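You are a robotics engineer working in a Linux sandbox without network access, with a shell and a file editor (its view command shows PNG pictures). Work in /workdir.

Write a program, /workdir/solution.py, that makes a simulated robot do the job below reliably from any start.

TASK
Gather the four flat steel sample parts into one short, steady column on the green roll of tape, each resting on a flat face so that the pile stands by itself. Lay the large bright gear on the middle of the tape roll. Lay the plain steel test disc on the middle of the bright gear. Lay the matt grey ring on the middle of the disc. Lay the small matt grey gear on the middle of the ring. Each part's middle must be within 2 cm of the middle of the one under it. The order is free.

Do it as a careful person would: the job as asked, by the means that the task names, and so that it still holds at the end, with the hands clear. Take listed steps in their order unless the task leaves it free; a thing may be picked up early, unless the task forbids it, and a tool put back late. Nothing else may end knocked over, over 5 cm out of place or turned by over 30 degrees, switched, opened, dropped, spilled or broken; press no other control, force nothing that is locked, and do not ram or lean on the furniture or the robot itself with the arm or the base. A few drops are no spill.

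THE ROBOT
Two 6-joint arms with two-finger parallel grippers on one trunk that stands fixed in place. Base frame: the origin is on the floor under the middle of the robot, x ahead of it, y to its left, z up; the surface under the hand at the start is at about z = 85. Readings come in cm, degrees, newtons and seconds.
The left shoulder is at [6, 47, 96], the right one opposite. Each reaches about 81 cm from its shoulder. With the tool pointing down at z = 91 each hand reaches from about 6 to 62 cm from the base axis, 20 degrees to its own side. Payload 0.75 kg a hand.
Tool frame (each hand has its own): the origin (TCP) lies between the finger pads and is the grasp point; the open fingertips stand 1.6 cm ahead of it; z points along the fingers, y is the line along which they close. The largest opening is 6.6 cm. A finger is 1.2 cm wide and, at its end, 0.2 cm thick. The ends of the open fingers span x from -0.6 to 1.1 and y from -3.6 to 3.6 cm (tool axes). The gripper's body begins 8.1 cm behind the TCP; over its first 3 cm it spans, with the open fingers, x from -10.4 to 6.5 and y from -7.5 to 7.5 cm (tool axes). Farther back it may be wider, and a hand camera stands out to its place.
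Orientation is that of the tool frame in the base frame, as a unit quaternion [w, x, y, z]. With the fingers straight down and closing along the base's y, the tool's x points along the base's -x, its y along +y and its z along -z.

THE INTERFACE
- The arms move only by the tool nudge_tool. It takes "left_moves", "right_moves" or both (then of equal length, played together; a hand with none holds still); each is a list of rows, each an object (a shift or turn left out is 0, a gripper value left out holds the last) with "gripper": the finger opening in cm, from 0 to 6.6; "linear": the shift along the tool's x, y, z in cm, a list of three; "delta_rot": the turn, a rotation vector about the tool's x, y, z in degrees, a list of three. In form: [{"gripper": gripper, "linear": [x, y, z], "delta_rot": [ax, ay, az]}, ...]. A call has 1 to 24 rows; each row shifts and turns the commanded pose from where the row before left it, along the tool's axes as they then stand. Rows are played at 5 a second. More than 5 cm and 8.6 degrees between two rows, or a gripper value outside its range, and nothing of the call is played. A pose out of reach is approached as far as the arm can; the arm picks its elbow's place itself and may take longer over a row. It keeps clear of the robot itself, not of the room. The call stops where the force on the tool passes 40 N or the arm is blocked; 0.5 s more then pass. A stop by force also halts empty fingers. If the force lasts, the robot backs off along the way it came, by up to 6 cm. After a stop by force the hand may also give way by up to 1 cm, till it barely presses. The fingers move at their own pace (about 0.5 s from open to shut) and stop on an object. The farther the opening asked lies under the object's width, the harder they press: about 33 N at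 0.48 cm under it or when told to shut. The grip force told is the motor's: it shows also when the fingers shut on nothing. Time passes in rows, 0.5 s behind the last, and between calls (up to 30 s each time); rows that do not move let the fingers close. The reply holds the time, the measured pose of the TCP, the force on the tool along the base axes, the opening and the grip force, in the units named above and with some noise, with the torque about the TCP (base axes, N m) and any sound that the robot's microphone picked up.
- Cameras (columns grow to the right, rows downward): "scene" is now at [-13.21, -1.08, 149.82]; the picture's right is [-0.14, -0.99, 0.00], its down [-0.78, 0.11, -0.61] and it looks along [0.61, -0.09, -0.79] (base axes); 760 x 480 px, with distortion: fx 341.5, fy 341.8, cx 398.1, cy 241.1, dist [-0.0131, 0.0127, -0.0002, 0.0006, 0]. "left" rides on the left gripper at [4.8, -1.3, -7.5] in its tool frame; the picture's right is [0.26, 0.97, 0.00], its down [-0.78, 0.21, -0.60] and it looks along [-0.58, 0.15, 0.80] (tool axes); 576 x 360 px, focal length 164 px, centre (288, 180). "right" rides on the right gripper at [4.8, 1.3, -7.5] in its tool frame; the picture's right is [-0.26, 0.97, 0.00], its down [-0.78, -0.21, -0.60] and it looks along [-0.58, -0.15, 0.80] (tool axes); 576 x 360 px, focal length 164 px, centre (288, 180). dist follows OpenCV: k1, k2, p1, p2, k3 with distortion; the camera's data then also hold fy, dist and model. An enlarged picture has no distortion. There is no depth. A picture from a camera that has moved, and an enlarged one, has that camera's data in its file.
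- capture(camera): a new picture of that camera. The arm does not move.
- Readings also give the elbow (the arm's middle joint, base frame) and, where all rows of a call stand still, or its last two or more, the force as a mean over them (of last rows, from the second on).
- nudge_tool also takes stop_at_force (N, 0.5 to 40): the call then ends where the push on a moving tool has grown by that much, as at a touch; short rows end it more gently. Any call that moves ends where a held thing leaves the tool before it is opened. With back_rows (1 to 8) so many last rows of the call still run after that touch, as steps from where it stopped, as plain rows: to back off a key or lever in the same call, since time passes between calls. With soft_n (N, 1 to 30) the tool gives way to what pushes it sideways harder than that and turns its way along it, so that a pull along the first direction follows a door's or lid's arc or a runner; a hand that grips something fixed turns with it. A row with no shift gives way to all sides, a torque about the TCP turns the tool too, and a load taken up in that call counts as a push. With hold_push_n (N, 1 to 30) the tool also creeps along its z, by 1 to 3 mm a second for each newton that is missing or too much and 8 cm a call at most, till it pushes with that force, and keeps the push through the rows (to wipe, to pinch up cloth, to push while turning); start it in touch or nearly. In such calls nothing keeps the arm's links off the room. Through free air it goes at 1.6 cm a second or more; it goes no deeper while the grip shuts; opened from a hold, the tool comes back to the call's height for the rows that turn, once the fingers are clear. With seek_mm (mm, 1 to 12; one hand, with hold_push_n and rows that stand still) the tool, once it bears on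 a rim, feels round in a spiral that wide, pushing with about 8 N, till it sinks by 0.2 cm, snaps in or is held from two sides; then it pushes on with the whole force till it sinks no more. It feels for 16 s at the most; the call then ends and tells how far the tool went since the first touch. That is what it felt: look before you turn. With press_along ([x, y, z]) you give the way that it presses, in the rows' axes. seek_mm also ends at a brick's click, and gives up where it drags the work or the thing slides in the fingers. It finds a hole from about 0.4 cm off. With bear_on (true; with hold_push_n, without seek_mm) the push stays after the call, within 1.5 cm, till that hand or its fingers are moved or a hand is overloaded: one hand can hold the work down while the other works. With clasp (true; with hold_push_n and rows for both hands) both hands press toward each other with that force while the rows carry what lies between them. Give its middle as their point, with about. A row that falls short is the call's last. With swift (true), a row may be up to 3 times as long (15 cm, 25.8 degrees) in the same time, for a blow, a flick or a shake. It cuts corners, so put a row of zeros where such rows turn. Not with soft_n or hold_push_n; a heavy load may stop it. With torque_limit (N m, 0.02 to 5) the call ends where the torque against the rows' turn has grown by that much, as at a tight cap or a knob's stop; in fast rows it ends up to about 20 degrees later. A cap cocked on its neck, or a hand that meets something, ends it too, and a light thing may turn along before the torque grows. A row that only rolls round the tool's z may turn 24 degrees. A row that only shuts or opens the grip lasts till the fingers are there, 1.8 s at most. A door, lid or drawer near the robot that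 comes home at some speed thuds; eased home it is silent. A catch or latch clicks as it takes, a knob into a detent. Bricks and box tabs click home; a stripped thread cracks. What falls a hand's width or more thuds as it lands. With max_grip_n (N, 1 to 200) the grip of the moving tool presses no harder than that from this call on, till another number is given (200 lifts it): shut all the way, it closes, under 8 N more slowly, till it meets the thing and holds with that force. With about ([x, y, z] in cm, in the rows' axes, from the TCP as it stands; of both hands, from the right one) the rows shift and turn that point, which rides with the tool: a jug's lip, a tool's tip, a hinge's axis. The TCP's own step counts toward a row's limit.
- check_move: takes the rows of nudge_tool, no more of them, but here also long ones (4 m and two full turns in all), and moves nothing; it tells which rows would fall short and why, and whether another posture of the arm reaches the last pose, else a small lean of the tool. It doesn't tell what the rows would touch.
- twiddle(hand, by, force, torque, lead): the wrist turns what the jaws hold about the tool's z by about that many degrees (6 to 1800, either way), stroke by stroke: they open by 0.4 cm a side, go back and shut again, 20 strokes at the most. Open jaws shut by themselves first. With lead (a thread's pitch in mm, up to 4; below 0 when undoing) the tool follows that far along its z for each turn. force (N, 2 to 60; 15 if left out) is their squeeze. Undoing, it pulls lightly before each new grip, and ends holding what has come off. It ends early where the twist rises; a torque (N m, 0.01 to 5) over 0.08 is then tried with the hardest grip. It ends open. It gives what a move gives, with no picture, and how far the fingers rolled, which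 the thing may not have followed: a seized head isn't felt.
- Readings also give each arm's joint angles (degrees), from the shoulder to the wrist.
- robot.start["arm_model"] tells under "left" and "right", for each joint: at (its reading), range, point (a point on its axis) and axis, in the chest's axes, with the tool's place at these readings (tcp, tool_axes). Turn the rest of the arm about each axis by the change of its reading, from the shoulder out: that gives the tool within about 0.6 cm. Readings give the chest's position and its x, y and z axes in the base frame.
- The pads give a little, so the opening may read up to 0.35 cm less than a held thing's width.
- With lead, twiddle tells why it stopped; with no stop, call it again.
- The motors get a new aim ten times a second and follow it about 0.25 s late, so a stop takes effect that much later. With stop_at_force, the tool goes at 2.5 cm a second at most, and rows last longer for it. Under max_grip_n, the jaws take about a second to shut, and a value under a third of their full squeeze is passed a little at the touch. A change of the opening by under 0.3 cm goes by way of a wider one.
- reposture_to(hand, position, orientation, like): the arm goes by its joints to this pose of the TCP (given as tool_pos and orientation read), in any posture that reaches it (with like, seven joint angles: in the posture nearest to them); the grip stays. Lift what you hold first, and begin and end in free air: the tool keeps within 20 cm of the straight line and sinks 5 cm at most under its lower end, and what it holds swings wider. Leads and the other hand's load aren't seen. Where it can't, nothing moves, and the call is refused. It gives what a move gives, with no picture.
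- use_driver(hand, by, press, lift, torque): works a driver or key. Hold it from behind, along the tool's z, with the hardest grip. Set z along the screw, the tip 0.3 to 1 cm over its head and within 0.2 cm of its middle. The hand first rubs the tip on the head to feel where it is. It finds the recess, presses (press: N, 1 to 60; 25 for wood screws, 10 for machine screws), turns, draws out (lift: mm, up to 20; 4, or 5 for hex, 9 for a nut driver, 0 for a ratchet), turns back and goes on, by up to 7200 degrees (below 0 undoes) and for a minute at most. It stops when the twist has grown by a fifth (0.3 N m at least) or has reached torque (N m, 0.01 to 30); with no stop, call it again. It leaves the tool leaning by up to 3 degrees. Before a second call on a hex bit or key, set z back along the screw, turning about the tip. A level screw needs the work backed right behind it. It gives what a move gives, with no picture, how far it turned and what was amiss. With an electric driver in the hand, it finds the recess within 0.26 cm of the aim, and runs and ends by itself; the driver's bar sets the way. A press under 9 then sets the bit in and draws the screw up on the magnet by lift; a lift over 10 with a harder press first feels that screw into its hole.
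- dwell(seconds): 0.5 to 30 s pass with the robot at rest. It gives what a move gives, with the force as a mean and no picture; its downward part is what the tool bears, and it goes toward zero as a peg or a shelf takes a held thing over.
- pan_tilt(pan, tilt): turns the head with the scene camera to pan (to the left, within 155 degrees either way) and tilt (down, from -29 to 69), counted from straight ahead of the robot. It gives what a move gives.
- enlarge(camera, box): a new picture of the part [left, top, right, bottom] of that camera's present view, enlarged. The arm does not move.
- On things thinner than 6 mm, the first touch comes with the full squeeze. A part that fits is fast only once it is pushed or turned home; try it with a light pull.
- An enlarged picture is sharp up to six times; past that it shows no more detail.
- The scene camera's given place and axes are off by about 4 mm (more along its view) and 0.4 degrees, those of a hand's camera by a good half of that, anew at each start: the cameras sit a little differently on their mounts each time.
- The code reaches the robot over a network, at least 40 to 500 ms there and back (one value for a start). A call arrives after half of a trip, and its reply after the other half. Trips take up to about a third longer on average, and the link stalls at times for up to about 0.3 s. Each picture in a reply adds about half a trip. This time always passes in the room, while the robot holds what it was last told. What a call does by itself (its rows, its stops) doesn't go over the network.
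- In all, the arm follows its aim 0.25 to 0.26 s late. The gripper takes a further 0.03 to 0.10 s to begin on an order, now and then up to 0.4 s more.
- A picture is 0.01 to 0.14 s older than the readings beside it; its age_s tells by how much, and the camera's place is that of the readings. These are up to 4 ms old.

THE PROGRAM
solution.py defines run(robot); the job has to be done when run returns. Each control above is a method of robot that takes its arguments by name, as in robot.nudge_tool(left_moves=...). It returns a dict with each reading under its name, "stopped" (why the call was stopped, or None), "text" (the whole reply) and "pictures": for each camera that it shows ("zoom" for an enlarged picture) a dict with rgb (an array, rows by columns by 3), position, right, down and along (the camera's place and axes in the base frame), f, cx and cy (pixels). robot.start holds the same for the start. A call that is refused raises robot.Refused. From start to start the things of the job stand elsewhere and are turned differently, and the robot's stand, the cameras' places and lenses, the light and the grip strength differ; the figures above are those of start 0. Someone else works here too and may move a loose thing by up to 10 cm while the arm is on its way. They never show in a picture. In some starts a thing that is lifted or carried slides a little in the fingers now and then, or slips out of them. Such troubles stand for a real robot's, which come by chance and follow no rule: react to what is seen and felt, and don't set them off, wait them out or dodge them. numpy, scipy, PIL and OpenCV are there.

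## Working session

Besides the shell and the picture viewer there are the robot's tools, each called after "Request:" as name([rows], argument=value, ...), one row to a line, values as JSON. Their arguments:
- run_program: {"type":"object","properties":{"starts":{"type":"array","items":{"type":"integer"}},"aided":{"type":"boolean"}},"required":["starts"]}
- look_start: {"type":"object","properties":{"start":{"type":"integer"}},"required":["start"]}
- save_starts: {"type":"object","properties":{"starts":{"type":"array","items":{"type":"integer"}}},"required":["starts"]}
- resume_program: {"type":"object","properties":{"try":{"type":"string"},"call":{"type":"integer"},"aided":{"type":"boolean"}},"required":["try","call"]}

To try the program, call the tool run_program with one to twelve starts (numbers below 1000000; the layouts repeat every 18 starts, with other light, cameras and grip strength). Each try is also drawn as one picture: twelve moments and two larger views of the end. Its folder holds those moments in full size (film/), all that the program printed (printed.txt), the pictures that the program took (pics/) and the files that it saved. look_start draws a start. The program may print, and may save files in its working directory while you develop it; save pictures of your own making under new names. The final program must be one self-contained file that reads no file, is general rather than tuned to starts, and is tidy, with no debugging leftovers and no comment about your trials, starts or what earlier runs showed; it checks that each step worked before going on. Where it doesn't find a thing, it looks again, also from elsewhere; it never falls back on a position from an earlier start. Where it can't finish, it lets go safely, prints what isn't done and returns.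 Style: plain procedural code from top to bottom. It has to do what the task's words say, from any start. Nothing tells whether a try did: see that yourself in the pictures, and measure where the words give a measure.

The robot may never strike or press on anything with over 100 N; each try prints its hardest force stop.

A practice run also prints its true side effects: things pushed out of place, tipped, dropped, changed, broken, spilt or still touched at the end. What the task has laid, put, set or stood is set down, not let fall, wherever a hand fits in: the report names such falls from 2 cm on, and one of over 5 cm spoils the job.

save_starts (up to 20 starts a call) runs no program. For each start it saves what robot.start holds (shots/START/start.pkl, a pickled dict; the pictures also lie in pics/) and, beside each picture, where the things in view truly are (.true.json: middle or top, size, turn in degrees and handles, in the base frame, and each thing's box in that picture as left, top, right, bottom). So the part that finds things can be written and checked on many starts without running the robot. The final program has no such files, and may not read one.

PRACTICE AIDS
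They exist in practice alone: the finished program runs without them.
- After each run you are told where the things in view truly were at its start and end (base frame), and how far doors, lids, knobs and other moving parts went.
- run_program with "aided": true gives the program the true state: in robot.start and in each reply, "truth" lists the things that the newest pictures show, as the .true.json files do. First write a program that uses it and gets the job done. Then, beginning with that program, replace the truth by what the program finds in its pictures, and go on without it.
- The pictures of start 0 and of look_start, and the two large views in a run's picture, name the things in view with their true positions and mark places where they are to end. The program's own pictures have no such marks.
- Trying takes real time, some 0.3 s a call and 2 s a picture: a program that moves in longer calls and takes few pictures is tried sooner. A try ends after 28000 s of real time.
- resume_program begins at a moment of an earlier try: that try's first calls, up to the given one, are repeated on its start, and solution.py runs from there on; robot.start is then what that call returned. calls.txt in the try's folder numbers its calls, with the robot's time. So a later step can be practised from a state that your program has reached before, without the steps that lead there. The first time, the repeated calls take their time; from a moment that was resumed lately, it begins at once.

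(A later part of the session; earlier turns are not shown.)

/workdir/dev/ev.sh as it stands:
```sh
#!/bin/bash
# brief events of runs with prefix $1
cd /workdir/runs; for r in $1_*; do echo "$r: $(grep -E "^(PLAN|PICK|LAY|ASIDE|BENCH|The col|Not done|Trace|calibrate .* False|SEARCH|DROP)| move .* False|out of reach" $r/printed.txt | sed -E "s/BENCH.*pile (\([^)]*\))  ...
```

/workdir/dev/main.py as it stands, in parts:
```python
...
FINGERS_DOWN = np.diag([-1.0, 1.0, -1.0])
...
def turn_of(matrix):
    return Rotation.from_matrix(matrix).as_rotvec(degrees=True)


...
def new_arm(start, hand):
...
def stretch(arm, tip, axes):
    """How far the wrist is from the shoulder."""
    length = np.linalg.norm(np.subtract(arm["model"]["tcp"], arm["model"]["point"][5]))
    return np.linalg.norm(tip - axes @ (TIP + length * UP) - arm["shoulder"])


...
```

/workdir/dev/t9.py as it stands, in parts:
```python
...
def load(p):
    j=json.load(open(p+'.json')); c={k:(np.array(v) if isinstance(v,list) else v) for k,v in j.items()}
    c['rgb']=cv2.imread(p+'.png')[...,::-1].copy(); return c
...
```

```bash
cd /workdir/dev; ./ev.sh 023
```

```text
023_start60:   #1 t=1.2 left w=6.61 g=0.0 F=[2.2 -2.3 -2.1] [left hand out of reach approached as far as the arm  STOP | [] m=1.88 gear right room 3.67 pick DROP on rim gear 3.7 -46 | [] m=1.88 SEARCH close 9 [47.7 -10.4 87.0] 33 1.24 gear right swing 60 lean 28 room 0.06 pick STOP | [] m=1.88 gear right swing 60 lean 28 room 1.49 pick laid   #74 t=142.9 right w=6.55 g=0.0 F=[-0.7 -0.4 -8.5] [right hand out of reach approached as far as th STOP | [1] m=0.76 SEARCH close 4 None | [1] m=0.93 SEARCH close 4 None | [1] m=0.89 SEARCH close 4 None Not done; still to be laid on the column: bright gear test disc matt ring matt gear 
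023_start62: | [] m=1.42 gear right room 14.02 pick DROP on rim gear 3.8 -58 | [] m=1.39 SEARCH close 9 None SEARCH hand [47.0 -4.3 87.0] 36 1.13 gear left swing 0 lean 38 room 0.34 pick ASIDE [29.1 -14.0 86.0] | [] m=1.40 gear right swing 30 lean 28 room 8.5 pick laid | [1] m=1.56 disc right room 3.6 pick DROP on rim disc 4.5 -18 | [1] m=1.57 SEARCH close 9 [52.7 3.9 87.1] 86 1.15 disc left swing -40 lean 42 room 0.37 PICK None | [1] m=1.57 SEARCH close 9 [52.6 3.9 87.1] 86 1.18 disc left swing -40 lean 42 room 0.28 PICK None | [1] m=1.57 SEARCH close 9 [52.8 3.9 87.1] 86 1.14 disc left swing -40 lean 42 room 0.33 PICK None | [1] m=1.57 SEARCH close 9 [52.8 3.9 87.1] 86 1.14 disc left swing -40 lean 42 room 0.33 PICK None | [1] m=1.57 SEARCH close 9 [53.0 3.9 87.1] 87 1.11 disc left swing -40 lean 42 room 0.28 PICK None | [1] m=1.57 SEARCH close 9 [52.8 3.9 87.1] 86 1.15 disc left swing -40 lean 42 room 0.33 PICK None | [1] m=1.57 SEARCH close 9 [52.8 3.9 87.1] 86 1.14 disc left swing -40 lean 42 room 0.33 PICK None | [1] m=1.57 SEARCH close 9 [52.8 3.9 87.1] 86 1.12 disc left swing -40 lean 42 room 0.32 PICK None | [1] m=1.57 SEARCH close 9 [53.4 3.9 87.1] 86 1.21 disc left swing -40 lean 42 room 0.27 PICK None | [1] m=1.57 SEARCH close 9 [53.4 3.9 87.1] 87 1.17 disc left swing -40 lean 42 room 0.24 PICK None | [1] m=1.57 SEARCH close 9 [52.8 3.9 87.1] 86 1.15 disc left swing -40 lean 42 room 0.33 PICK None | [1] m=1.57 SEARCH close 9 [52.8 3.9 87.1] 86 1.15 Not done; still to be laid on the column: test disc matt ring matt gear 
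023_start64: | [] m=1.82 gear right room 3.06 pick DROP on rim gear 3.5 -27 | [] m=1.82 SEARCH close 9 None SEARCH hand None SEARCH hand [49.4 -2.1 87.0] 90 1.04 gear left swing 20 lean 40 room 0.86 PICK None | [] m=1.82 SEARCH close 9 None SEARCH hand None SEARCH hand [50.2 -2.5 87.1] 90 1.02 gear left swing 20 lean 38 room 0.91 PICK None | [] m=1.83 SEARCH close 9 None SEARCH hand None SEARCH hand [50.2 -2.5 87.0] 90 1.08 gear left swing 20 lean 42 room 0.78 PICK None | [] m=1.83 SEARCH close 9 None SEARCH hand None SEARCH hand [49.4 -2.0 87.1] 90 1.02 gear left swing 20 lean 40 room 0.85 PICK None | [] m=1.82 SEARCH close 9 None SEARCH hand None SEARCH hand [49.4 -2.0 87.0] 90 1.08 gear left swing 20 lean 40 room 0.85 PICK None | [] m=1.83 SEARCH close 9 None SEARCH hand None SEARCH hand [49.3 -2.1 87.1] 90 1.05 gear left swing 20 lean 40 room 0.85 PICK None | [] m=1.82 SEARCH close 9 None SEARCH hand None SEARCH hand [50.2 -2.5 87.1] 90 1.05 gear left swing 20 lean 40 room 0.85 PICK None | [] m=1.83 SEARCH close 9 None SEARCH hand None SEARCH hand [49.4 -2.0 87.0] 90 1.06 gear left swing 20 lean 40 room 0.85 PICK None | [] m=1.82 SEARCH close 9 None SEARCH hand None SEARCH hand [49.4 -2.0 87.0] 90 1.03 gear left swing 20 lean 40 room 0.85 PICK None | [] m=1.83 SEARCH close 9 None SEARCH hand None SEARCH hand [49.4 -2.0 87.1] 90 1.04 gear left swing 20 lean 40 room 0.85 PICK None | [] m=1.82 SEARCH close 9 None SEARCH hand None SEARCH hand [49.4 -2.1 87.1] 90 1.05 gear left swing 20 lean 40 room 0.86 PICK None | [] m=1.82 SEARCH close 9 None SEARCH hand None SEARCH hand [50.2 -2.5 87.1] 90 1.01 Not done; still to be laid on the column: bright gear test disc matt ring matt gear 
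023_start66: | [] m=1.39 gear right room 2.72 pick DROP on rim gear 4.5 45 | [] m=1.41 SEARCH close 9 [47.2 2.0 86.9] 31 1.24 gear right swing 0 lean 34 room 0.46 pick ASIDE [29.6 11.6 86.4] | [] m=1.41 gear left swing 30 lean 28 room 3.22 pick laid | [1] m=1.57 disc right room 18.42 pick DROP on rim disc 4.4 14 STOP | [1] m=1.57 disc right room 18.4 pick laid | [1 2] m=1.14 ring left room 14.37 pick DROP on rim ring 4.4 5 | [1] m=1.23 gear right swing -40 lean 28 room 1.27 pick laid | [1] m=1.54 disc left swing 30 lean 38 room 0.23 pick laid | [1 2] m=1.34 ring right swing -30 lean 36 room 0.27 PICK None | [1 2] m=1.35 ring right swing -20 lean 30 room 0.2 pick laid | [1 2 3] m=1.28 gear right room 2.79 pick DROP on rim gear 4.5 -66 | [1 2 3] m=1.29 ring right swing -30 lean 28 room 1.78 pick laid | [1 2 3] m=1.24 gear right swing 60 lean 32 room 1.19 pick laid | [1 2 3 4] m=1.33 The column stands on the tape. 
```

```bash
cd /workdir/dev; sed -i "s/'\\\\n' \* 2100/' ' * 2600/" hook.py; grep -n 2600 hook.py; sed -n 1,8p ../runs/023_start60/printed.txt | cut -c1-520; echo ...; grep -n "PLAN" ../runs/023_start60/printed.txt; sed -n '/#4[4-9] /p;/#5[0-1] /p' ../runs/023_start60/printed.txt | cut -c1-330; echo ...; sed -n '/#7[0-4] /p' ../runs/023_start60/printed.txt | cut -c1-620; grep -l "out of reach" ../runs/0{06,07,09,10,11,12,13,14}*/printed.txt
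```

```text
65:        print('.' + ' ' * 2600 + '.')
  #1 t=1.2 left w=6.61 g=0.0 F=[2.2, -2.3, -2.1] ['left hand out of reach, approached as far as the arm can: row 1 (row 1: the arm is stretched; short by 0.6 cm and 0.0 degrees)', 'stops so far: 1, the hardest at 40 N', 'stopped in row 2 (left hand): the force on the tool passed its limit at 40 N (the readings are from after the stop); the commanded pose is now the measured one']
  #1 move left False to [40.   44.18 99.  ] err [ -5.55 -42.79   0.51] rot [ 2.2 29.3  0.7] elbow 12 w=6.61
calibrate left True [0.16 0.26 0.28]
  #3 t=5.5 right w=6.61 g=0.1 F=[-0.3, -2.3, -6.9] ['stops so far: 1, the hardest at 40 N']
  #3 move right True to [ 40.   -44.18  99.  ] err [-0.03 -0.01 -0.58] rot [ 0.1  0.8 -0.1] elbow 125 w=6.61
calibrate right True [-0.06  0.01  0.32]
BENCH #10 tape [45.69 -5.99 86.9 ] pile () m=1.88 top [0. 0. 0.] edge 26.0 [(1, [41.2, -31.5], 0.87, 101), (4, [35.2, -1.8], 0.64, 67), (3, [46.8, 1.9], 0.89), (2, [35.7, -21.7], 0.86)] 
      TRUE it[45.0, -6.0, 85.9]/0 bg[40.6, -31.4, 85.5]/0 td[35.2, -21.6, 85.2]/0 mr[46.1, 1.8, 85.6]/0 mg[34.6, -1.8, 85.5]/0
...
11:PLAN gear ('right', 'swing', 0, 'lean', 28, 'room', 3.67)
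47:PLAN gear ('right', 'swing', 60, 'lean', 28, 'room', 0.06)
71:PLAN gear ('right', 'swing', 60, 'lean', 28, 'room', 1.49)
  #44 fit gear s=0.76 q=0.74 at [ 46.65 -10.18  86.37] d=[-0.02 -0.    0.  ] tilt=[ 14.5  -27.91] 
  #45 t=93.0 right w=4.01 g=33.0 F=[2.2, 2.8, 0.7] ['stops so far: 1, the hardest at 40 N']
  #46 t=95.6 right w=0.02 g=25.3 F=[-15.1, -8.9, -0.6] ['stops so far: 1, the hardest at 40 N', 'stopped in row 9 (right hand): the held thing left the tool; the commanded pose is now the measured one']
  #46 move right False to [ 45.15 -25.92  88.18] err [ 0.85 10.95  0.56] rot [ 0.2 -0.2 50.7] elbow 94 w=0.02
  #47 t=97.3 right w=6.6 g=0.1 F=[-4.6, -4.5, 1.8] ['stops so far: 1, the hardest at 40 N']
  #48 t=102.3 right w=6.6 g=0.0 F=[-2.6, 1.0, -1.2] ['stops so far: 1, the hardest at 40 N']
  #48 move right True to [ 40.   -44.18  99.  ] err [ 0.38  0.49 -0.01] rot [ 0.7 -0.5  0.4] elbow 127 w=6.6
...
  #70 fit gear s=0.76 q=0.68 at [44.25 -4.65 89.15] d=[-0.03  0.03  0.05] tilt=[0.08 0.36] 
  #70 fit tape s=0.84 q=0.78 at [44.3  -4.44 86.92] d=[0.03 0.1  0.03] tilt=[ 0.06 -0.1 ] it[44.6, -5.1, 85.9]/0 bg[44.6, -5.3, 88.6]/1 td[35.2, -21.6, 85.2]/0 mr[46.1, 1.8, 85.6]/0 mg[34.6, -1.8, 85.5]/0
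  #71 t=139.6 right w=3.7 g=32.5 F=[-3.1, -3.8, -1.8] ['stops so far: 1, the hardest at 40 N']
  #71 move right True to [44.52 -4.17 87.41] err [-0.08 -0.09 -0.15] rot [-0.1  0.3 -0. ] elbow 82 w=3.7
  #72 fit gear s=0.74 q=0.72 at [44.22 -4.55 88.04] d=[-0.01 -0.07  0.04] tilt=[0.3  0.32] 
  #72 fit tape s=0.78 q=0.79 at [44.32 -4.45 86.91] d=[ 0.01 -0.   -0.01] tilt=[0.01 0.04] it[44.6, -5.1, 85.9]/0 bg[44.5, -5.2, 87.5]/1 td[35.2, -21.6, 85.2]/0 mr[46.1, 1.8, 85.6]/0 mg[34.6, -1.8, 85.5]/0
  #73 t=141.7 right w=6.55 g=0.0 F=[-3.7, -6.6, -3.0] ['stops so far: 1, the hardest at 40 N']
  #74 t=142.9 right w=6.55 g=0.0 F=[-0.7, -0.4, -8.5] ['right hand out of reach, approached as far as the arm can: row 2 (row 2: the arm would meet the other arm; short by 1.5 cm and 0.0 degrees)', 'stops so far: 1, the hardest at 40 N']
  #74 move right False to [ 40.   -44.18  99.  ] err [  4.46  39.92 -10.61] rot [-0.3  0.7 46.6] elbow 81 w=6.55
```

View /workdir/runs/023_start60/film.png

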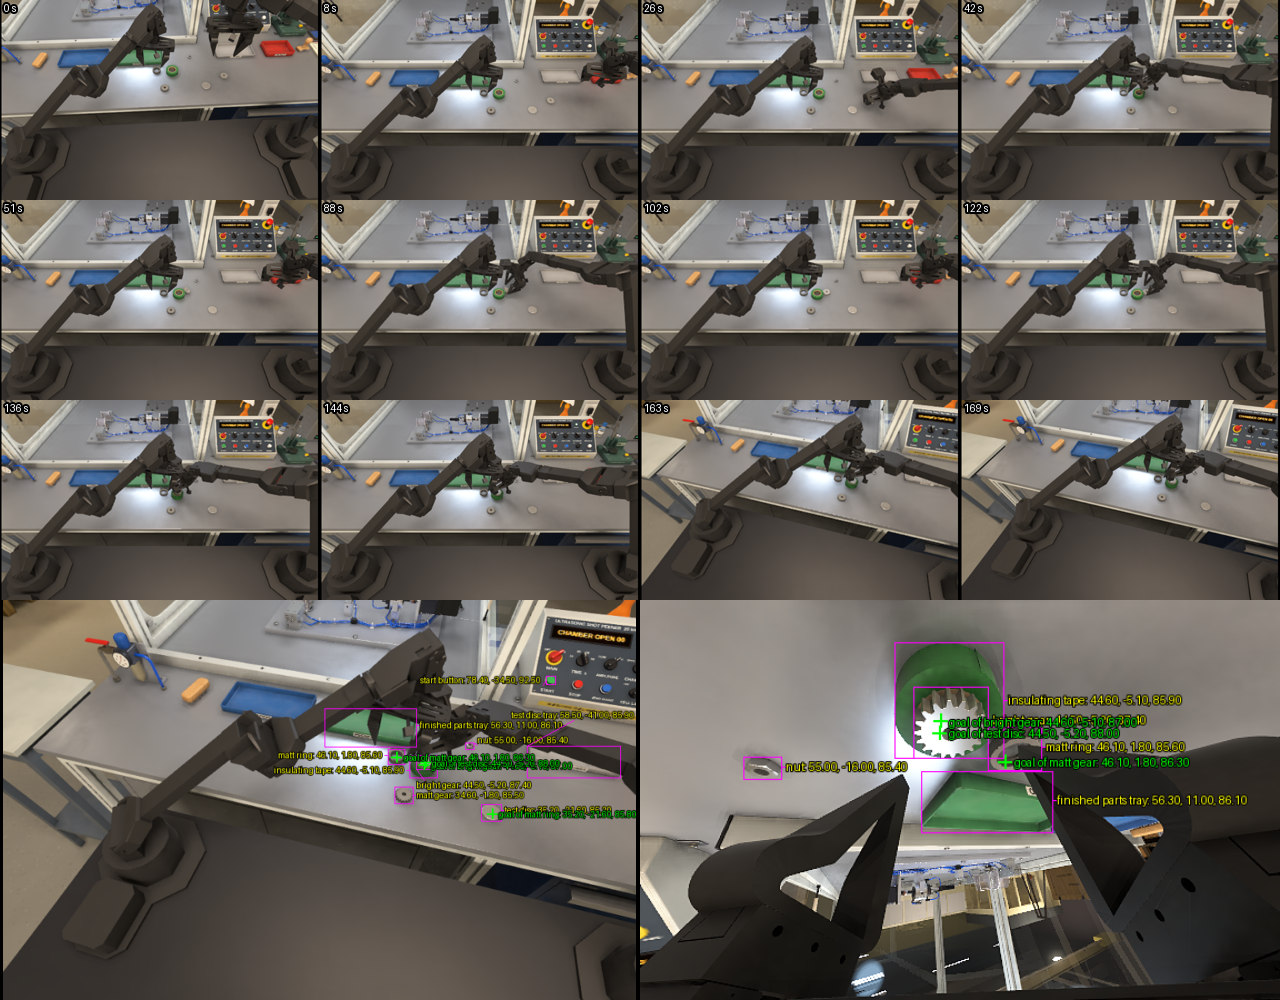

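Request:
save_starts(starts=[60,100,101,102,103,104,105,106,107,108,109,110,111,112,113,114,115,116,117,118])

```text
shots/60: start.pkl, pics/000_scene.true.json, pics/000_right.true.json, pics/000_left.true.json
shots/100: start.pkl, pics/000_scene.true.json, pics/000_right.true.json, pics/000_left.true.json
shots/101: start.pkl, pics/000_scene.true.json, pics/000_right.true.json, pics/000_left.true.json
shots/102: start.pkl, pics/000_scene.true.json, pics/000_right.true.json, pics/000_left.true.json
shots/103: start.pkl, pics/000_scene.true.json, pics/000_right.true.json, pics/000_left.true.json
shots/104: start.pkl, pics/000_scene.true.json, pics/000_right.true.json, pics/000_left.true.json
shots/105: start.pkl, pics/000_scene.true.json, pics/000_right.true.json, pics/000_left.true.json
shots/106: start.pkl, pics/000_scene.true.json, pics/000_right.true.json, pics/000_left.true.json
shots/107: start.pkl, pics/000_scene.true.json, pics/000_right.true.json, pics/000_left.true.json
shots/108: start.pkl, pics/000_scene.true.json, pics/000_right.true.json, pics/000_left.true.json
shots/109: start.pkl, pics/000_scene.true.json, pics/000_right.true.json, pics/000_left.true.json
shots/110: start.pkl, pics/000_scene.true.json, pics/000_right.true.json, pics/000_left.true.json
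shots/111: start.pkl, pics/000_scene.true.json, pics/000_right.true.json, pics/000_left.true.json
shots/112: start.pkl, pics/000_scene.true.json, pics/000_right.true.json, pics/000_left.true.json
shots/113: start.pkl, pics/000_scene.true.json, pics/000_right.true.json, pics/000_left.true.json
shots/114: start.pkl, pics/000_scene.true.json, pics/000_right.true.json, pics/000_left.true.json
shots/115: start.pkl, pics/000_scene.true.json, pics/000_right.true.json, pics/000_left.true.json
shots/116: start.pkl, pics/000_scene.true.json, pics/000_right.true.json, pics/000_left.true.json
shots/117: start.pkl, pics/000_scene.true.json, pics/000_right.true.json, pics/000_left.true.json
shots/118: start.pkl, pics/000_scene.true.json, pics/000_right.true.json, pics/000_left.true.json
```

Request:
save_starts(starts=[119,120,121,122,123,124,125,126,127,128,129,130,131,132,133,134,135,136,137,138])

```text
shots/119: start.pkl, pics/000_scene.true.json, pics/000_right.true.json, pics/000_left.true.json
shots/120: start.pkl, pics/000_scene.true.json, pics/000_right.true.json, pics/000_left.true.json
shots/121: start.pkl, pics/000_scene.true.json, pics/000_right.true.json, pics/000_left.true.json
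shots/122: start.pkl, pics/000_scene.true.json, pics/000_right.true.json, pics/000_left.true.json
shots/123: start.pkl, pics/000_scene.true.json, pics/000_right.true.json, pics/000_left.true.json
shots/124: start.pkl, pics/000_scene.true.json, pics/000_right.true.json, pics/000_left.true.json
shots/125: start.pkl, pics/000_scene.true.json, pics/000_right.true.json, pics/000_left.true.json
shots/126: start.pkl, pics/000_scene.true.json, pics/000_right.true.json, pics/000_left.true.json
shots/127: start.pkl, pics/000_scene.true.json, pics/000_right.true.json, pics/000_left.true.json
shots/128: start.pkl, pics/000_scene.true.json, pics/000_right.true.json, pics/000_left.true.json
shots/129: start.pkl, pics/000_scene.true.json, pics/000_right.true.json, pics/000_left.true.json
shots/130: start.pkl, pics/000_scene.true.json, pics/000_right.true.json, pics/000_left.true.json
shots/131: start.pkl, pics/000_scene.true.json, pics/000_right.true.json, pics/000_left.true.json
shots/132: start.pkl, pics/000_scene.true.json, pics/000_right.true.json, pics/000_left.true.json
shots/133: start.pkl, pics/000_scene.true.json, pics/000_right.true.json, pics/000_left.true.json
shots/134: start.pkl, pics/000_scene.true.json, pics/000_right.true.json, pics/000_left.true.json
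shots/135: start.pkl, pics/000_scene.true.json, pics/000_right.true.json, pics/000_left.true.json
shots/136: start.pkl, pics/000_scene.true.json, pics/000_right.true.json, pics/000_left.true.json
shots/137: start.pkl, pics/000_scene.true.json, pics/000_right.true.json, pics/000_left.true.json
shots/138: start.pkl, pics/000_scene.true.json, pics/000_right.true.json, pics/000_left.true.json
```

Request:
save_starts(starts=[139,140,141,142,143,144,145,146,147,148,149,150,151,152,153,154,155,156,157,158])

```text
shots/139: start.pkl, pics/000_scene.true.json, pics/000_right.true.json, pics/000_left.true.json
shots/140: start.pkl, pics/000_scene.true.json, pics/000_right.true.json, pics/000_left.true.json
shots/141: start.pkl, pics/000_scene.true.json, pics/000_right.true.json, pics/000_left.true.json
shots/142: start.pkl, pics/000_scene.true.json, pics/000_right.true.json, pics/000_left.true.json
shots/143: start.pkl, pics/000_scene.true.json, pics/000_right.true.json, pics/000_left.true.json
shots/144: start.pkl, pics/000_scene.true.json, pics/000_right.true.json, pics/000_left.true.json
shots/145: start.pkl, pics/000_scene.true.json, pics/000_right.true.json, pics/000_left.true.json
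shots/146: start.pkl, pics/000_scene.true.json, pics/000_right.true.json, pics/000_left.true.json
shots/147: start.pkl, pics/000_scene.true.json, pics/000_right.true.json, pics/000_left.true.json
shots/148: start.pkl, pics/000_scene.true.json, pics/000_right.true.json, pics/000_left.true.json
shots/149: start.pkl, pics/000_scene.true.json, pics/000_right.true.json, pics/000_left.true.json
shots/150: start.pkl, pics/000_scene.true.json, pics/000_right.true.json, pics/000_left.true.json
shots/151: start.pkl, pics/000_scene.true.json, pics/000_right.true.json, pics/000_left.true.json
shots/152: start.pkl, pics/000_scene.true.json, pics/000_right.true.json, pics/000_left.true.json
shots/153: start.pkl, pics/000_scene.true.json, pics/000_right.true.json, pics/000_left.true.json
shots/154: start.pkl, pics/000_scene.true.json, pics/000_right.true.json, pics/000_left.true.json
shots/155: start.pkl, pics/000_scene.true.json, pics/000_right.true.json, pics/000_left.true.json
shots/156: start.pkl, pics/000_scene.true.json, pics/000_right.true.json, pics/000_left.true.json
shots/157: start.pkl, pics/000_scene.true.json, pics/000_right.true.json, pics/000_left.true.json
shots/158: start.pkl, pics/000_scene.true.json, pics/000_right.true.json, pics/000_left.true.json
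```

```bash
cd /workdir/dev; cat > t23.py <<'EOF'
import pickle,glob,numpy as np,main as M
np.set_printoptions(precision=1,suppress=True,linewidth=200)
R=[]
for f in glob.glob('../shots/*/start.pkl'):
    s=pickle.load(open(f,'rb'));A=[M.new_arm(s,h) for h in ('left','right')]
    for k,a in enumerate(A):
        R.append([int(f.split('/')[2]),k,M.stretch(a,a['tip'],a['axes']),a['joints'][2],a['tip'][0],a['tip'][1]*(1-2*k),a['tip'][2],np.linalg.norm(M.turn_of(a['axes']@M.FINGERS_DOWN.T)),a['opening'],np.linalg.norm(A[0]['tip']-A[1]['tip']),a['shoulder'][2]])
R=np.array(R);print(len(R)//2,'starts; cols: start hand stretch elbow x y z tilt open apart shoulder');print(np.percentile(R,[0,2,50,98,100],axis=0))
print(R[np.argsort(-R[:,2])[:8]]);print(R[np.argsort(R[:,9])[:4]])
EOF
python3 t23.py
```

```text
78 starts; cols: start hand stretch elbow x y z tilt open apart shoulder
[[  0.    0.   43.6  15.8  25.4   0.8 100.1   0.4   6.6  18.6  96. ]
 [  1.1   0.   46.7  35.4  25.7   2.5 100.2   0.4   6.6  21.6  96. ]
 [119.5   0.5  51.6  74.3  31.8  12.9 103.3   0.7   6.6  28.9  96. ]
 [156.9   1.   59.2  90.4  36.8  38.5 110.5   0.9   6.6  84.2  96. ]
 [158.    1.   60.5  99.1  44.3  74.7 113.3   2.2   6.6  84.9  96. ]]
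[[ 60.    0.   60.5  15.8  34.5   1.2 100.2   0.9   6.6  25.4  96. ]
 [110.    0.   59.5  32.8  34.5   2.5 100.2   0.8   6.6  26.6  96. ]
 [128.    0.   59.4  34.4  34.5   2.6 100.2   0.8   6.6  29.4  96. ]
 [146.    0.   59.3  34.6  28.2   1.6 104.4   0.8   6.6  30.4  96. ]
 [141.    0.   58.3  42.5  34.4   4.  100.3   0.8   6.6  31.2  96. ]
 [132.    0.   58.3  42.9  34.4   4.  100.1   0.9   6.6  31.4  96. ]
 [ 15.    0.   58.2  43.7  28.    4.1 106.    0.7   6.6  22.6  96. ]
 [  6.    0.   58.   44.8  28.2   0.8 100.2   0.9   6.6  36.9  96. ]]
[[135.    1.   52.3  71.8  26.2  10.8 105.4   0.7   6.6  18.6  96. ]
 [135.    0.   55.3  59.3  27.2   7.8 106.3   0.8   6.6  18.6  96. ]
 [  1.    0.   51.9  73.4  26.2  10.7 104.5   0.8   6.6  21.6  96. ]
 [  1.    1.   52.1  72.7  26.1  10.9 105.2   0.7   6.6  21.6  96. ]]
```

```bash
cd /workdir/dev; wc -l main.py main_v4.py; ls; cat build.sh; cat ed.py
```

```text
  911 main.py
  839 main_v4.py
 1750 total
bench1.py
bench2.py
build.sh
cyc.py
drop.py
e1.py
e2.py
e3.py
e4.py
e5.py
ed.py
ev.sh
far.py
hook.py
kin.py
lg.py
main.py
main_v1.py
main_v2.py
main_v3.py
main_v4.py
mkset.py
odd.py
ov.py
rect.py
seed.py
slips.py
stats.py
t1.py
t10.py
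t11.py
t12.py
t2.py
t20.py
t21.py
t22.py
t23.py
t3.py
t4.py
t5.py
t6.py
t7.py
t8.py
t9.py
tidy1.py
vis.py
#!/bin/bash
cd /workdir/dev
if [ "$1" = clean ]; then cp main.py ../solution.py; else (cat main.py; sed "s/__VERBOSE__/${1:-0}/" hook.py; [ -n "$2" ] && cat $2) > ../solution.py; fi
python3 -c "import ast;ast.parse(open('/workdir/solution.py').read())"
s=open('main.py').read()
def sub(a,b,new):
    global s
    i=s.index(a);j=s.index(b,i) if b else len(s);s=s[:i]+new+s[j:];open('main.py','w').write(s)
def rep(a,b):
    global s
    assert a in s,a
    s=s.replace(a,b);open('main.py','w').write(s)
```

```bash
cd /workdir/dev; sed -n 1,480p main.py
```

```text
"""Stack the bright gear, the test disc, the matt ring and the matt gear on the green roll of tape.

Lengths are in cm and angles in degrees. The place of a thing is the middle of its top face.
"""
import itertools

import cv2
import numpy as np
from scipy import fft, ndimage
from scipy.spatial import cKDTree
from scipy.spatial.transform import Rotation

UP = np.array([0.0, 0.0, 1.0])
LEVEL = np.eye(3)
FINGERS_DOWN = np.diag([-1.0, 1.0, -1.0])
MIRROR = np.array([1.0, 1.0, -1.0])
BENCH = 85.0

# Rims are the circular edges of a shape, each as its radius and its depth under the top face.
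SHAPES = {
    "tape": dict(radius=3.1, height=1.9, rims=[(3.1, 0), (3.1, 1.9)]),
    "core": dict(radius=3.1, height=1.9, rims=[(2.06, 0), (1.73, 0), (1.73, 1.9)]),
    "gear": dict(radius=2.05, height=1.0, rims=[(0.5, 0)]),
    "ring": dict(radius=2.1, height=1.2, rims=[(2.1, 0), (2.1, 1.15), (1.5, 0), (1.5, 0.28), (1.5, 0.89), (1.5, 1.15)]),
    "disc": dict(radius=2.1, height=0.5, rims=[(2.05, 0), (2.1, 0.47)]),
}
TEETH = 18
TOOTH = [(-10.0, 1.68), (-6.0, 1.68), (-2.0, 2.05), (2.0, 2.05), (6.0, 1.68), (10.0, 1.68)]
NAMES = ["bright gear", "test disc", "matt ring", "matt gear"]
COLUMN = ["tape", "gear", "disc", "ring", "gear"]
HEIGHTS = np.array([SHAPES[shape]["height"] for shape in COLUMN])
OFF_CENTRE = 0.8

OPEN = 6.6
TIP = np.array([0.8, 0.0, 1.6])
JOINTS = [0, 1, 3, 4, 5, 6]
FRICTION_LAG = np.array([0.15, 1.15, 0.45, 0, 0.15, 0])
LEAST_STRETCH, EASY_STRETCH, FULL_STRETCH = 15.0, 54.5, 57.8
LEANS = range(28, 43, 2)
SIDES = (0, 0, 30, -30)
GRID = 16
EDGE_ON = 0.25
VIEWS = [(0, 50, 21), (-15, 45, 26), (15, 55, 24)]


# Geometry

def unit(v):
    return v / np.linalg.norm(v, axis=-1, keepdims=True)


def turn(vector):
    return Rotation.from_rotvec(vector, degrees=True).as_matrix()


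def turn_of(matrix):
    return Rotation.from_matrix(matrix).as_rotvec(degrees=True)


def levelling(normal):
    return Rotation.align_vectors([UP], [normal])[0].as_matrix()


def slope_of(axes):
    return np.degrees(np.arccos(np.clip(axes[2, 2], -1, 1)))


def spoke(degrees):
    a = np.radians(degrees)
    return np.stack([np.cos(a), np.sin(a), np.zeros_like(a)], -1)


def bearing(vector):
    return np.degrees(np.arctan2(vector[1], vector[0]))


def apart(a, b):
    return np.linalg.norm((a - b)[..., :2], axis=-1)


def at_height(place, z):
    return np.array([place[0], place[1], z])


def along_sight(eye, place, z):
    return eye + (place - eye) * (z - eye[2]) / (place[2] - eye[2])


def leaning(heading, lean):
    return turn([0, 0, heading]) @ turn([0, -lean, 0]) @ FINGERS_DOWN


# Fitting outlines to pictures

def project(cam, points):
    d = points - cam["position"]
    scale = cam["f"] / np.maximum(d @ cam["along"], 0.1)
    return np.stack([cam["cx"] + scale * (d @ cam["right"]), cam["cy"] + scale * (d @ cam["down"])], -1)


def moved_camera(cam, position, axes):
    return dict(cam, position=position, right=axes[:, 0], down=axes[:, 1], along=axes[:, 2])


def camera_axes(cam):
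    return np.column_stack([cam["right"], cam["down"], cam["along"]])


def sample(image, uv):
    uv = (uv - 0.5).astype(np.float32)
    return cv2.remap(image, uv[..., 0], uv[..., 1], cv2.INTER_LINEAR, borderMode=cv2.BORDER_REPLICATE)


def in_picture(cam, uv, margin=3):
    rows, columns = cam["rgb"].shape[:2]
    return np.all((uv > margin) & (uv < (columns - margin, rows - margin)), axis=-1)


def log_image(cam, blur):
    return np.log(cv2.GaussianBlur(cam["rgb"].astype(np.float32), (0, 0), blur) + 25)


def enlarged(robot, name, cam, points):
    """An enlarged picture of the named camera that takes in the points."""
    size = np.array(cam["rgb"].shape[1::-1])
    uv = project(cam, points)
    half = size * np.clip((np.ptp(uv, axis=0) / size).max(), 1 / 6, 1) / 2
    middle = np.clip((uv.min(0) + uv.max(0)) / 2, half, size - half)
    box = np.round([middle - half, middle + half]).astype(int).ravel().tolist()
    return robot.enlarge(camera=name, box=box)["pictures"]["zoom"]


def cage(place, radius, below, above):
    rim = place + radius * spoke(np.arange(0, 360, 30))
    return np.vstack([rim - below * UP, rim + above * UP])


def teeth():
    """Points and tangents round a gear's face."""
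    angles = np.arange(TEETH) * 360 / TEETH
    points, tangents = [], []
    for (a0, r0), (a1, r1) in zip(TOOTH, TOOTH[1:]):
        start, end = r0 * spoke(angles + a0), r1 * spoke(angles + a1)
        for share in (0.3, 0.5, 0.7) if r0 != r1 else (0.5,):
            points.append(start + share * (end - start))
            tangents.append(unit(end - start))
    return np.vstack(points), np.vstack(tangents)


def uprights(size, angles, depths):
    """Points and tangents of lines that run across the flank."""
    points = np.vstack([size["radius"] * spoke(angles) - depth * UP for depth in depths])
    return points, np.tile(UP, (len(points), 1))


def face_edges(shape, eye, side):
    size, edges = SHAPES[shape], []
    for radius, depth in size["rims"]:
        angles = np.linspace(-180, 180, int(36 * radius) + 12, endpoint=False)
        rim = radius * spoke(bearing(eye) + angles) - depth * UP
        if depth == 0:
            shown = abs(angles) <= (125 if shape == "tape" else 180)
        elif radius == size["radius"]:
            shown = abs(angles) < side
        else:
            shown = apart(rim + (eye - rim) * depth / (eye[2] + depth), 0) < radius - 0.1
        edges.append((rim[shown], spoke(bearing(eye) + angles[shown] + 90)))
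    if shape == "gear":
        edges.append(teeth())
    elif shape != "core" and side > 0:
        edges.append(uprights(size, bearing(eye) + np.array([-side, side]), np.arange(0.2, size["height"] - 0.15, 0.2)))
    return edges


def flank_edges(shape, eye, side):
    size = SHAPES[shape]
    near = bearing(eye) + np.degrees(np.arcsin(np.linspace(-0.98, 0.98, 30))) * side / 90
    arcs = [(near, 0), (near, size["height"])] + [(near + 180, 0)] * (unit(eye)[2] > 0.05).item()
    edges = [((size["radius"] - 0.1 * (shape == "gear")) * spoke(arc) - depth * UP, spoke(arc + 90)) for arc, depth in arcs]
    edges.append(uprights(size, bearing(eye) + np.array([-side, side]), np.linspace(0.1, size["height"] - 0.1, 12)))
    if shape == "gear":
        tips = (np.arange(TEETH)[:, None] * 360 / TEETH + (-2, 2)).ravel()
        edges.append(uprights(size, tips[spoke(tips) @ unit(eye) > 0.5], (0.25, 0.5, 0.75)))
    return edges


def outline(shape, eye):
    """Points and tangents of the edges that show from eye; origin in the middle of the top face."""
    radius, height = SHAPES[shape]["radius"], SHAPES[shape]["height"]
    if eye[2] < -height / 2:
        points, tangents = outline(shape, eye * MIRROR - height * UP)
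        return points * MIRROR - height * UP, tangents
    side = np.degrees(np.arccos(radius / max(np.hypot(*eye[:2]), radius)))
    points, tangents = zip(*(face_edges if unit(eye)[2] > EDGE_ON else flank_edges)(shape, eye, side))
    return np.vstack(points), np.vstack(tangents)


def edge_field(cam, middle, half):
    """Edge directions, as doubled angles, of the picture laid flat on the level of middle."""
    nx, ny = (fft.next_fast_len(int(2 * h * GRID)) for h in half)
    x, y = np.meshgrid((np.arange(nx) - nx // 2) / GRID, (np.arange(ny) - ny // 2) / GRID, indexing="ij")
    places = middle + np.stack([x, y, np.zeros_like(x)], -1)
    uv = project(cam, places)
    per_cm = cam["f"] / np.linalg.norm(middle - cam["position"])
    flat = sample(log_image(cam, max(0.6, 0.4 * per_cm / GRID)), uv)
    gx, gy = np.gradient(flat, axis=(0, 1))
    field = ((gx + 1j * gy) ** 2).mean(-1) * in_picture(cam, uv)
    return (field / (np.abs(field) + 0.02 ** 2)).astype(np.complex64), places


def match(spectrum, points, tangents):
    stamp = np.zeros(spectrum.shape, np.complex64)
    cells = np.round(points[:, :2] * GRID).astype(int) % spectrum.shape
    tangents = unit(tangents)
    np.add.at(stamp, (cells[:, 0], cells[:, 1]), -(tangents[:, 0] + 1j * tangents[:, 1]) ** 2)
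    return fft.ifft2(spectrum * np.conj(fft.fft2(stamp))).real / len(points)


def looks_green(cam, places):
    """Whether the picture is green where a roll of tape at each of these places would be."""
    red, green, blue = np.moveaxis(cv2.GaussianBlur(cam["rgb"].astype(np.float32), (0, 0), 1.5), -1, 0)
    greens = (green > 1.12 * np.maximum(red, blue)).astype(np.float32)
    front = bearing(cam["position"] - places.mean((0, 1)))
    points = np.vstack([3.1 * spoke(front + np.arange(-45, 46, 30)) - UP, 2.7 * spoke(front + np.arange(-90, 91, 36))])
    return np.mean([sample(greens, project(cam, places + point)) for point in points], 0) > 0.45


def beside_grey(cam, places):
    """Whether the picture is grey, as steel is, right by each of these places."""
    colourful = np.ptp(sample(log_image(cam, 1), project(cam, places)), axis=-1)
    return ndimage.minimum_filter(colourful, 7) < 0.3


def spins(shape):
    return [turn([0, 0, k * 360 / TEETH / 5]) for k in range(5 if shape == "gear" else 1)]


def search(cam, shape, middle, reach, lies, scales, avoid):
    """For each way that the shape may lie the best match of its outline, as score, place and axes; best first."""
    eye = cam["position"]
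    half = reach + SHAPES[shape]["radius"] + 2.5
    field, places = edge_field(cam, middle, (half, half))
    spectrum = fft.fft2(field * beside_grey(cam, places) if shape in COLUMN[1:] else field)
    near = apart(places, middle) <= reach
    for place in avoid:
        near &= apart(places, along_sight(eye, place, middle[2])) > 1.2
    if shape == "tape":
        near &= looks_green(cam, places)
    home = middle - eye
    found = []
    for lie in lies:
        points, tangents = outline(shape, -home @ lie)
        matches = []
        for scale, spin in itertools.product(scales, spins(shape)):
            rays = scale * home + np.stack([points, points + 0.01 * tangents]) @ (lie @ spin).T
            flat = rays * home[2] / rays[..., 2:] - home
            score = match(spectrum, flat[0], flat[1] - flat[0]) * near
            best = np.unravel_index(score.argmax(), score.shape)
            matches.append((score[best], eye + scale * (places[best] - eye), lie @ spin))
        found.append(max(matches, key=lambda item: item[0]))
    return sorted(found, key=lambda item: -item[0])


def nearest_edges(image, uv, normals, width):
    offsets = np.arange(-int(4 * width), int(4 * width) + 1) / 2
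    profile = sample(image, uv[:, None] + offsets[None, :, None] * normals[:, None])
    slope = np.sqrt((np.gradient(profile, 0.5, axis=1) ** 2).mean(-1))
    left, mid, right = slope[:, :-2], slope[:, 1:-1], slope[:, 2:]
    peaks = np.sqrt(mid) * (mid >= left) * (mid > right) * np.exp(-0.5 * (offsets[1:-1] / width) ** 2)
    best = np.arange(len(uv)), peaks.argmax(1)
    left, mid, right = left[best], mid[best], right[best]
    miss = offsets[best[1] + 1] + 0.25 * (left - right) / np.minimum(left - 2 * mid + right, -1e-6)
    return miss, mid ** 2 / (mid ** 2 + 0.012 ** 2) * (peaks[best] > 0)


def refine(cam, points, tangents, middle, axes, freedom):
    """Pull an outline onto the picture's edges; freedom is the expected error of the six pose values."""
    image = log_image(cam, 0.9)
    per_cm = cam["f"] / np.linalg.norm(middle + axes @ points.mean(0) - cam["position"])
    prior = np.diag(4 / np.square(freedom))
    total = np.zeros(6)
    for span in (0.16, 0.12, 0.08, 0.06, 0.05):
        width = np.clip(span * per_cm, 1.5, 20)
        offsets = points @ axes.T
        uv = project(cam, middle + offsets)
        normals = unit(project(cam, middle + offsets + 0.01 * tangents @ axes.T) - uv)[:, ::-1] * (1, -1)
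        miss, trust = nearest_edges(image, uv, normals, width)
        shift = np.stack([((project(cam, middle + offsets + 0.01 * e) - uv) * normals).sum(1) / 0.01 for e in LEVEL], 1)
        jacobian = np.hstack([shift, np.radians(np.cross(offsets, shift))])
        step = np.zeros(6)
        for _ in range(6):
            weight = trust * in_picture(cam, uv) / (1 + (2 * (miss - jacobian @ step) / width) ** 2) ** 2
            step = np.linalg.solve(jacobian.T * weight @ jacobian + prior, jacobian.T @ (weight * miss) - prior @ total)
        total += step
        middle, axes = middle + step[:3], turn(step[3:]) @ axes
    return dict(quality=weight.mean(), place=middle, axes=axes)


def locate(cam, shape, middle, reach, axes=LEVEL, tilt=0, spread=0, avoid=()):
    """The best fit of a shape near middle, tilted by up to tilt, and up to spread steps nearer or farther."""
    angles = np.arange(-tilt, tilt + 1, 4)
    lies = [axes @ turn([a, b, 0]) for a in angles for b in angles if np.hypot(a, b) < tilt + 2]
    guesses = search(cam, shape, middle, reach, lies, 1.05 ** np.arange(-spread, spread + 1), avoid)[:9]
    freedom = (2, 2, 2 if spread else 0.001) + (8 if tilt else 0.01,) * 2 + (8,)
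    fits = [refine(cam, *outline(shape, (cam["position"] - place) @ lie), place, lie, freedom)
            for _, place, lie in guesses]
    return dict(max(fits, key=lambda fit: fit["quality"]), score=guesses[0][0], shape=shape, cam=cam)


def merit(fit):
    """Above 1 for a fit that can be believed."""
    return fit["score"] + fit["quality"]


# Looking over the bench

def scan(cam, middle, half):
    """Everything in a picture that looks like one of the shapes lying on the bench."""
    found = []
    for shape, least, reach in (("tape", 0.2, 2), ("gear", 0.45, 0.3), ("ring", 0.68, 0.3), ("disc", 0.65, 0.3)):
        field, places = edge_field(cam, at_height(middle, BENCH + SHAPES[shape]["height"]), half)
        spectrum = fft.fft2(field)
        points, tangents = outline(shape, cam["position"] - middle)
        top = points[:, 2] == 0
        score = np.max([match(spectrum, points[top] @ spin.T, tangents[top] @ spin.T) for spin in spins(shape)], 0)
        peaks = (score == ndimage.maximum_filter(score, GRID)) & (score > least)
        if shape == "tape":
            peaks &= looks_green(cam, places)
        for place, value in zip(places[peaks], score[peaks]):
            if in_picture(cam, project(cam, cage(place, 3.2, 2, 0))).all():
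                found.append(dict(locate(cam, shape, place, reach), score=value))
    return found


def clutter_in(cam, middle, half):
    """Places on the bench where the picture shows the edge of something."""
    field, places = edge_field(cam, at_height(middle, BENCH), half)
    busy = ndimage.uniform_filter((np.abs(field) > 0.8).astype(float), GRID // 2) > 0.15
    return places[::GRID // 2, ::GRID // 2][busy[::GRID // 2, ::GRID // 2]]


def flank_brightness(gear):
    cam, place = gear["cam"], gear["place"]
    rim = place + 1.95 * spoke(bearing(cam["position"] - place) + np.arange(-50, 51, 1))
    flank = np.stack([rim - depth * UP for depth in (0.3, 0.5, 0.7)])
    return np.median(sample(cam["rgb"], project(cam, flank)), axis=(0, 1)).mean()


def front_edge(clutter):
    """The x of the bench's front edge: the farthest line that runs right across."""
    width = np.ptp(clutter[:, 1])
    lines = [x for x in np.arange(15, 45, 0.5)
             if len(set(clutter[abs(clutter[:, 0] - x) < 0.75, 1].round())) > 0.8 * width]
    return max(lines, default=clutter[:, 0].min())


def distinct_parts(found):
    parts = []
    for shape in ("gear", "ring", "disc"):
        for thing in sorted(found, key=lambda item: -item["score"]):
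            if thing["shape"] == shape and all(apart(thing["place"], other["place"]) > 2.5 for other in parts):
                parts.append(thing)
    return parts


def number_parts(parts, memory):
    """The parts by their number in the column. The two gears differ in how bright their flanks are."""
    shines = [flank_brightness(part) for part in parts if part["shape"] == "gear"]
    if len(shines) > 1:
        memory.setdefault("shine", np.mean(shines[:2]))
    numbered = {}
    for part in parts:
        if part["shape"] != "gear":
            numbered.setdefault(COLUMN.index(part["shape"]), part)
        elif "shine" in memory:
            numbered.setdefault(1 if flank_brightness(part) > memory["shine"] else 4, part)
    return numbered


def in_line(part, place, within):
    return apart(along_sight(part["cam"]["position"], part["place"], place[2]), place) < within


def read_pile(tape, moved, away):
    """Which of the moved parts lie on the tape, and the fit of the uppermost thing."""
    expected = tuple(number for number in moved if number not in away)
    core = locate(tape["cam"], "core", tape["place"], 0.3)
    options = [(merit(core), (), dict(core, place=tape["place"]))]
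    for pile in {numbers[:count + 1] for numbers in (moved, expected) for count in range(len(numbers))}:
        top = locate(tape["cam"], COLUMN[pile[-1]], tape["place"] + HEIGHTS[list(pile)].sum() * UP, 3)
        doubt = 0.05 * apart(top["place"], tape["place"]) + 0.15 * (pile != expected)
        options.append((merit(top) - doubt, pile, top))
    return max(options, key=lambda option: option[0])[1:]


def look_at_bench(robot, memory, view):
    """What stands where: the tape, the parts on it, the loose parts and whatever else is in the way."""
    pan, tilt, span = view
    robot.pan_tilt(pan=pan, tilt=tilt)
    scene = robot.capture(camera="scene")["pictures"]["scene"]
    found, clutter = [], []
    for y in (24, -3, -30):
        middle = np.array([42, y, BENCH])
        cam = enlarged(robot, "scene", scene, cage(middle, span, 0, 0))
        found += scan(cam, middle, (span + 3, 30))
        clutter.append(clutter_in(cam, middle, (24, 18)))
    tapes = [thing for thing in found if thing["shape"] == "tape" and thing["quality"] > 0.42]
    if not tapes:
        return None
    place = max(tapes, key=lambda item: item["quality"])["place"]
    tape = locate(enlarged(robot, "scene", scene, cage(place, 6, 2, 4)), "tape", place, 1)
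    parts = [part for part in distinct_parts(found) if not in_line(part, tape["place"], 3.5)]
    away = number_parts([part for part in parts if not in_line(part, tape["place"] + 2.5 * UP, 4)], memory)
    pile, top = read_pile(tape, tuple(sorted(memory["let go"])), away)
    beside = number_parts([part for part in parts if not in_line(part, top["place"], 1.5)], memory)
    loose = {number: part for number, part in beside.items() if number not in pile}
    clutter = np.vstack(clutter)
    edge = front_edge(clutter)
    return dict(tape=tape["place"], pile=pile, top=top, loose=loose, edge=edge, scene=scene,
                clutter=clutter[clutter[:, 0] > edge + 1])


def stature(shape, axes):
    """How far a part's place is above its lowest point."""
    slope = np.radians(slope_of(axes))
    return SHAPES[shape]["radius"] * np.sin(slope) + SHAPES[shape]["height"] * max(np.cos(slope), 0)


def known_places(bench):
    return [bench["top"]["place"]] + [part["place"] for part in bench["loose"].values()]


def find_resting(cam, shape, foot, reach, tilt, avoid):
    """A part near foot, tilted by up to tilt and with its lowest point at that height; None if there is none."""
    flat, tilted = (locate(cam, shape, foot + stature(shape, turn([most / 3, 0, 0])) * UP, reach, tilt=most, avoid=avoid)
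                    for most in (0, tilt))
    part = tilted if slope_of(tilted["axes"]) > 6 and merit(tilted) > merit(flat) + 0.15 else flat
    if merit(part) < 1:
        return None
    return dict(part, place=along_sight(cam["position"], part["place"], foot[2] + stature(shape, part["axes"])))


def look_closely(robot, bench, shape, foot, reach, tilt, avoid=()):
    cam = enlarged(robot, "scene", bench["scene"], cage(foot, reach + 3, 0, 3))
    return find_resting(cam, shape, foot, reach, tilt, avoid)


def is_level(part):
    return slope_of(part["axes"]) < 1


def is_on_edge(axes):
    return slope_of(axes) > 70


# Moving the arms

def tool_pose(reply, hand):
    w, x, y, z = reply[hand + "_orientation"]
    return np.array(reply[hand + "_tool_pos"], float), Rotation.from_quat([x, y, z, w]).as_matrix()


def forward(arm, joints):
    """The TCP's place and axes at these joint angles, and their change per degree."""
    model = arm["model"]
    origin, axes = arm["chest"]
    lines = []
    for index, angle in zip(JOINTS, joints):
        axis, point = unit(axes @ model["axis"][index]), origin + axes @ model["point"][index]
        lines.append((axis, point))
        swing = turn(axis * (angle - model["at"][index]))
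        origin, axes = point + swing @ (origin - point), swing @ axes
    tcp = origin + axes @ model["tcp"]
    jacobian = np.array([np.r_[np.radians(np.cross(axis, tcp - point)), axis] for axis, point in lines]).T
    return tcp, turn(turn_of(axes @ np.transpose(model["tool_axes"]))), jacobian


def inverse(arm, tcp, axes, joints):
    for _ in range(5):
        place, lie, jacobian = forward(arm, joints)
```

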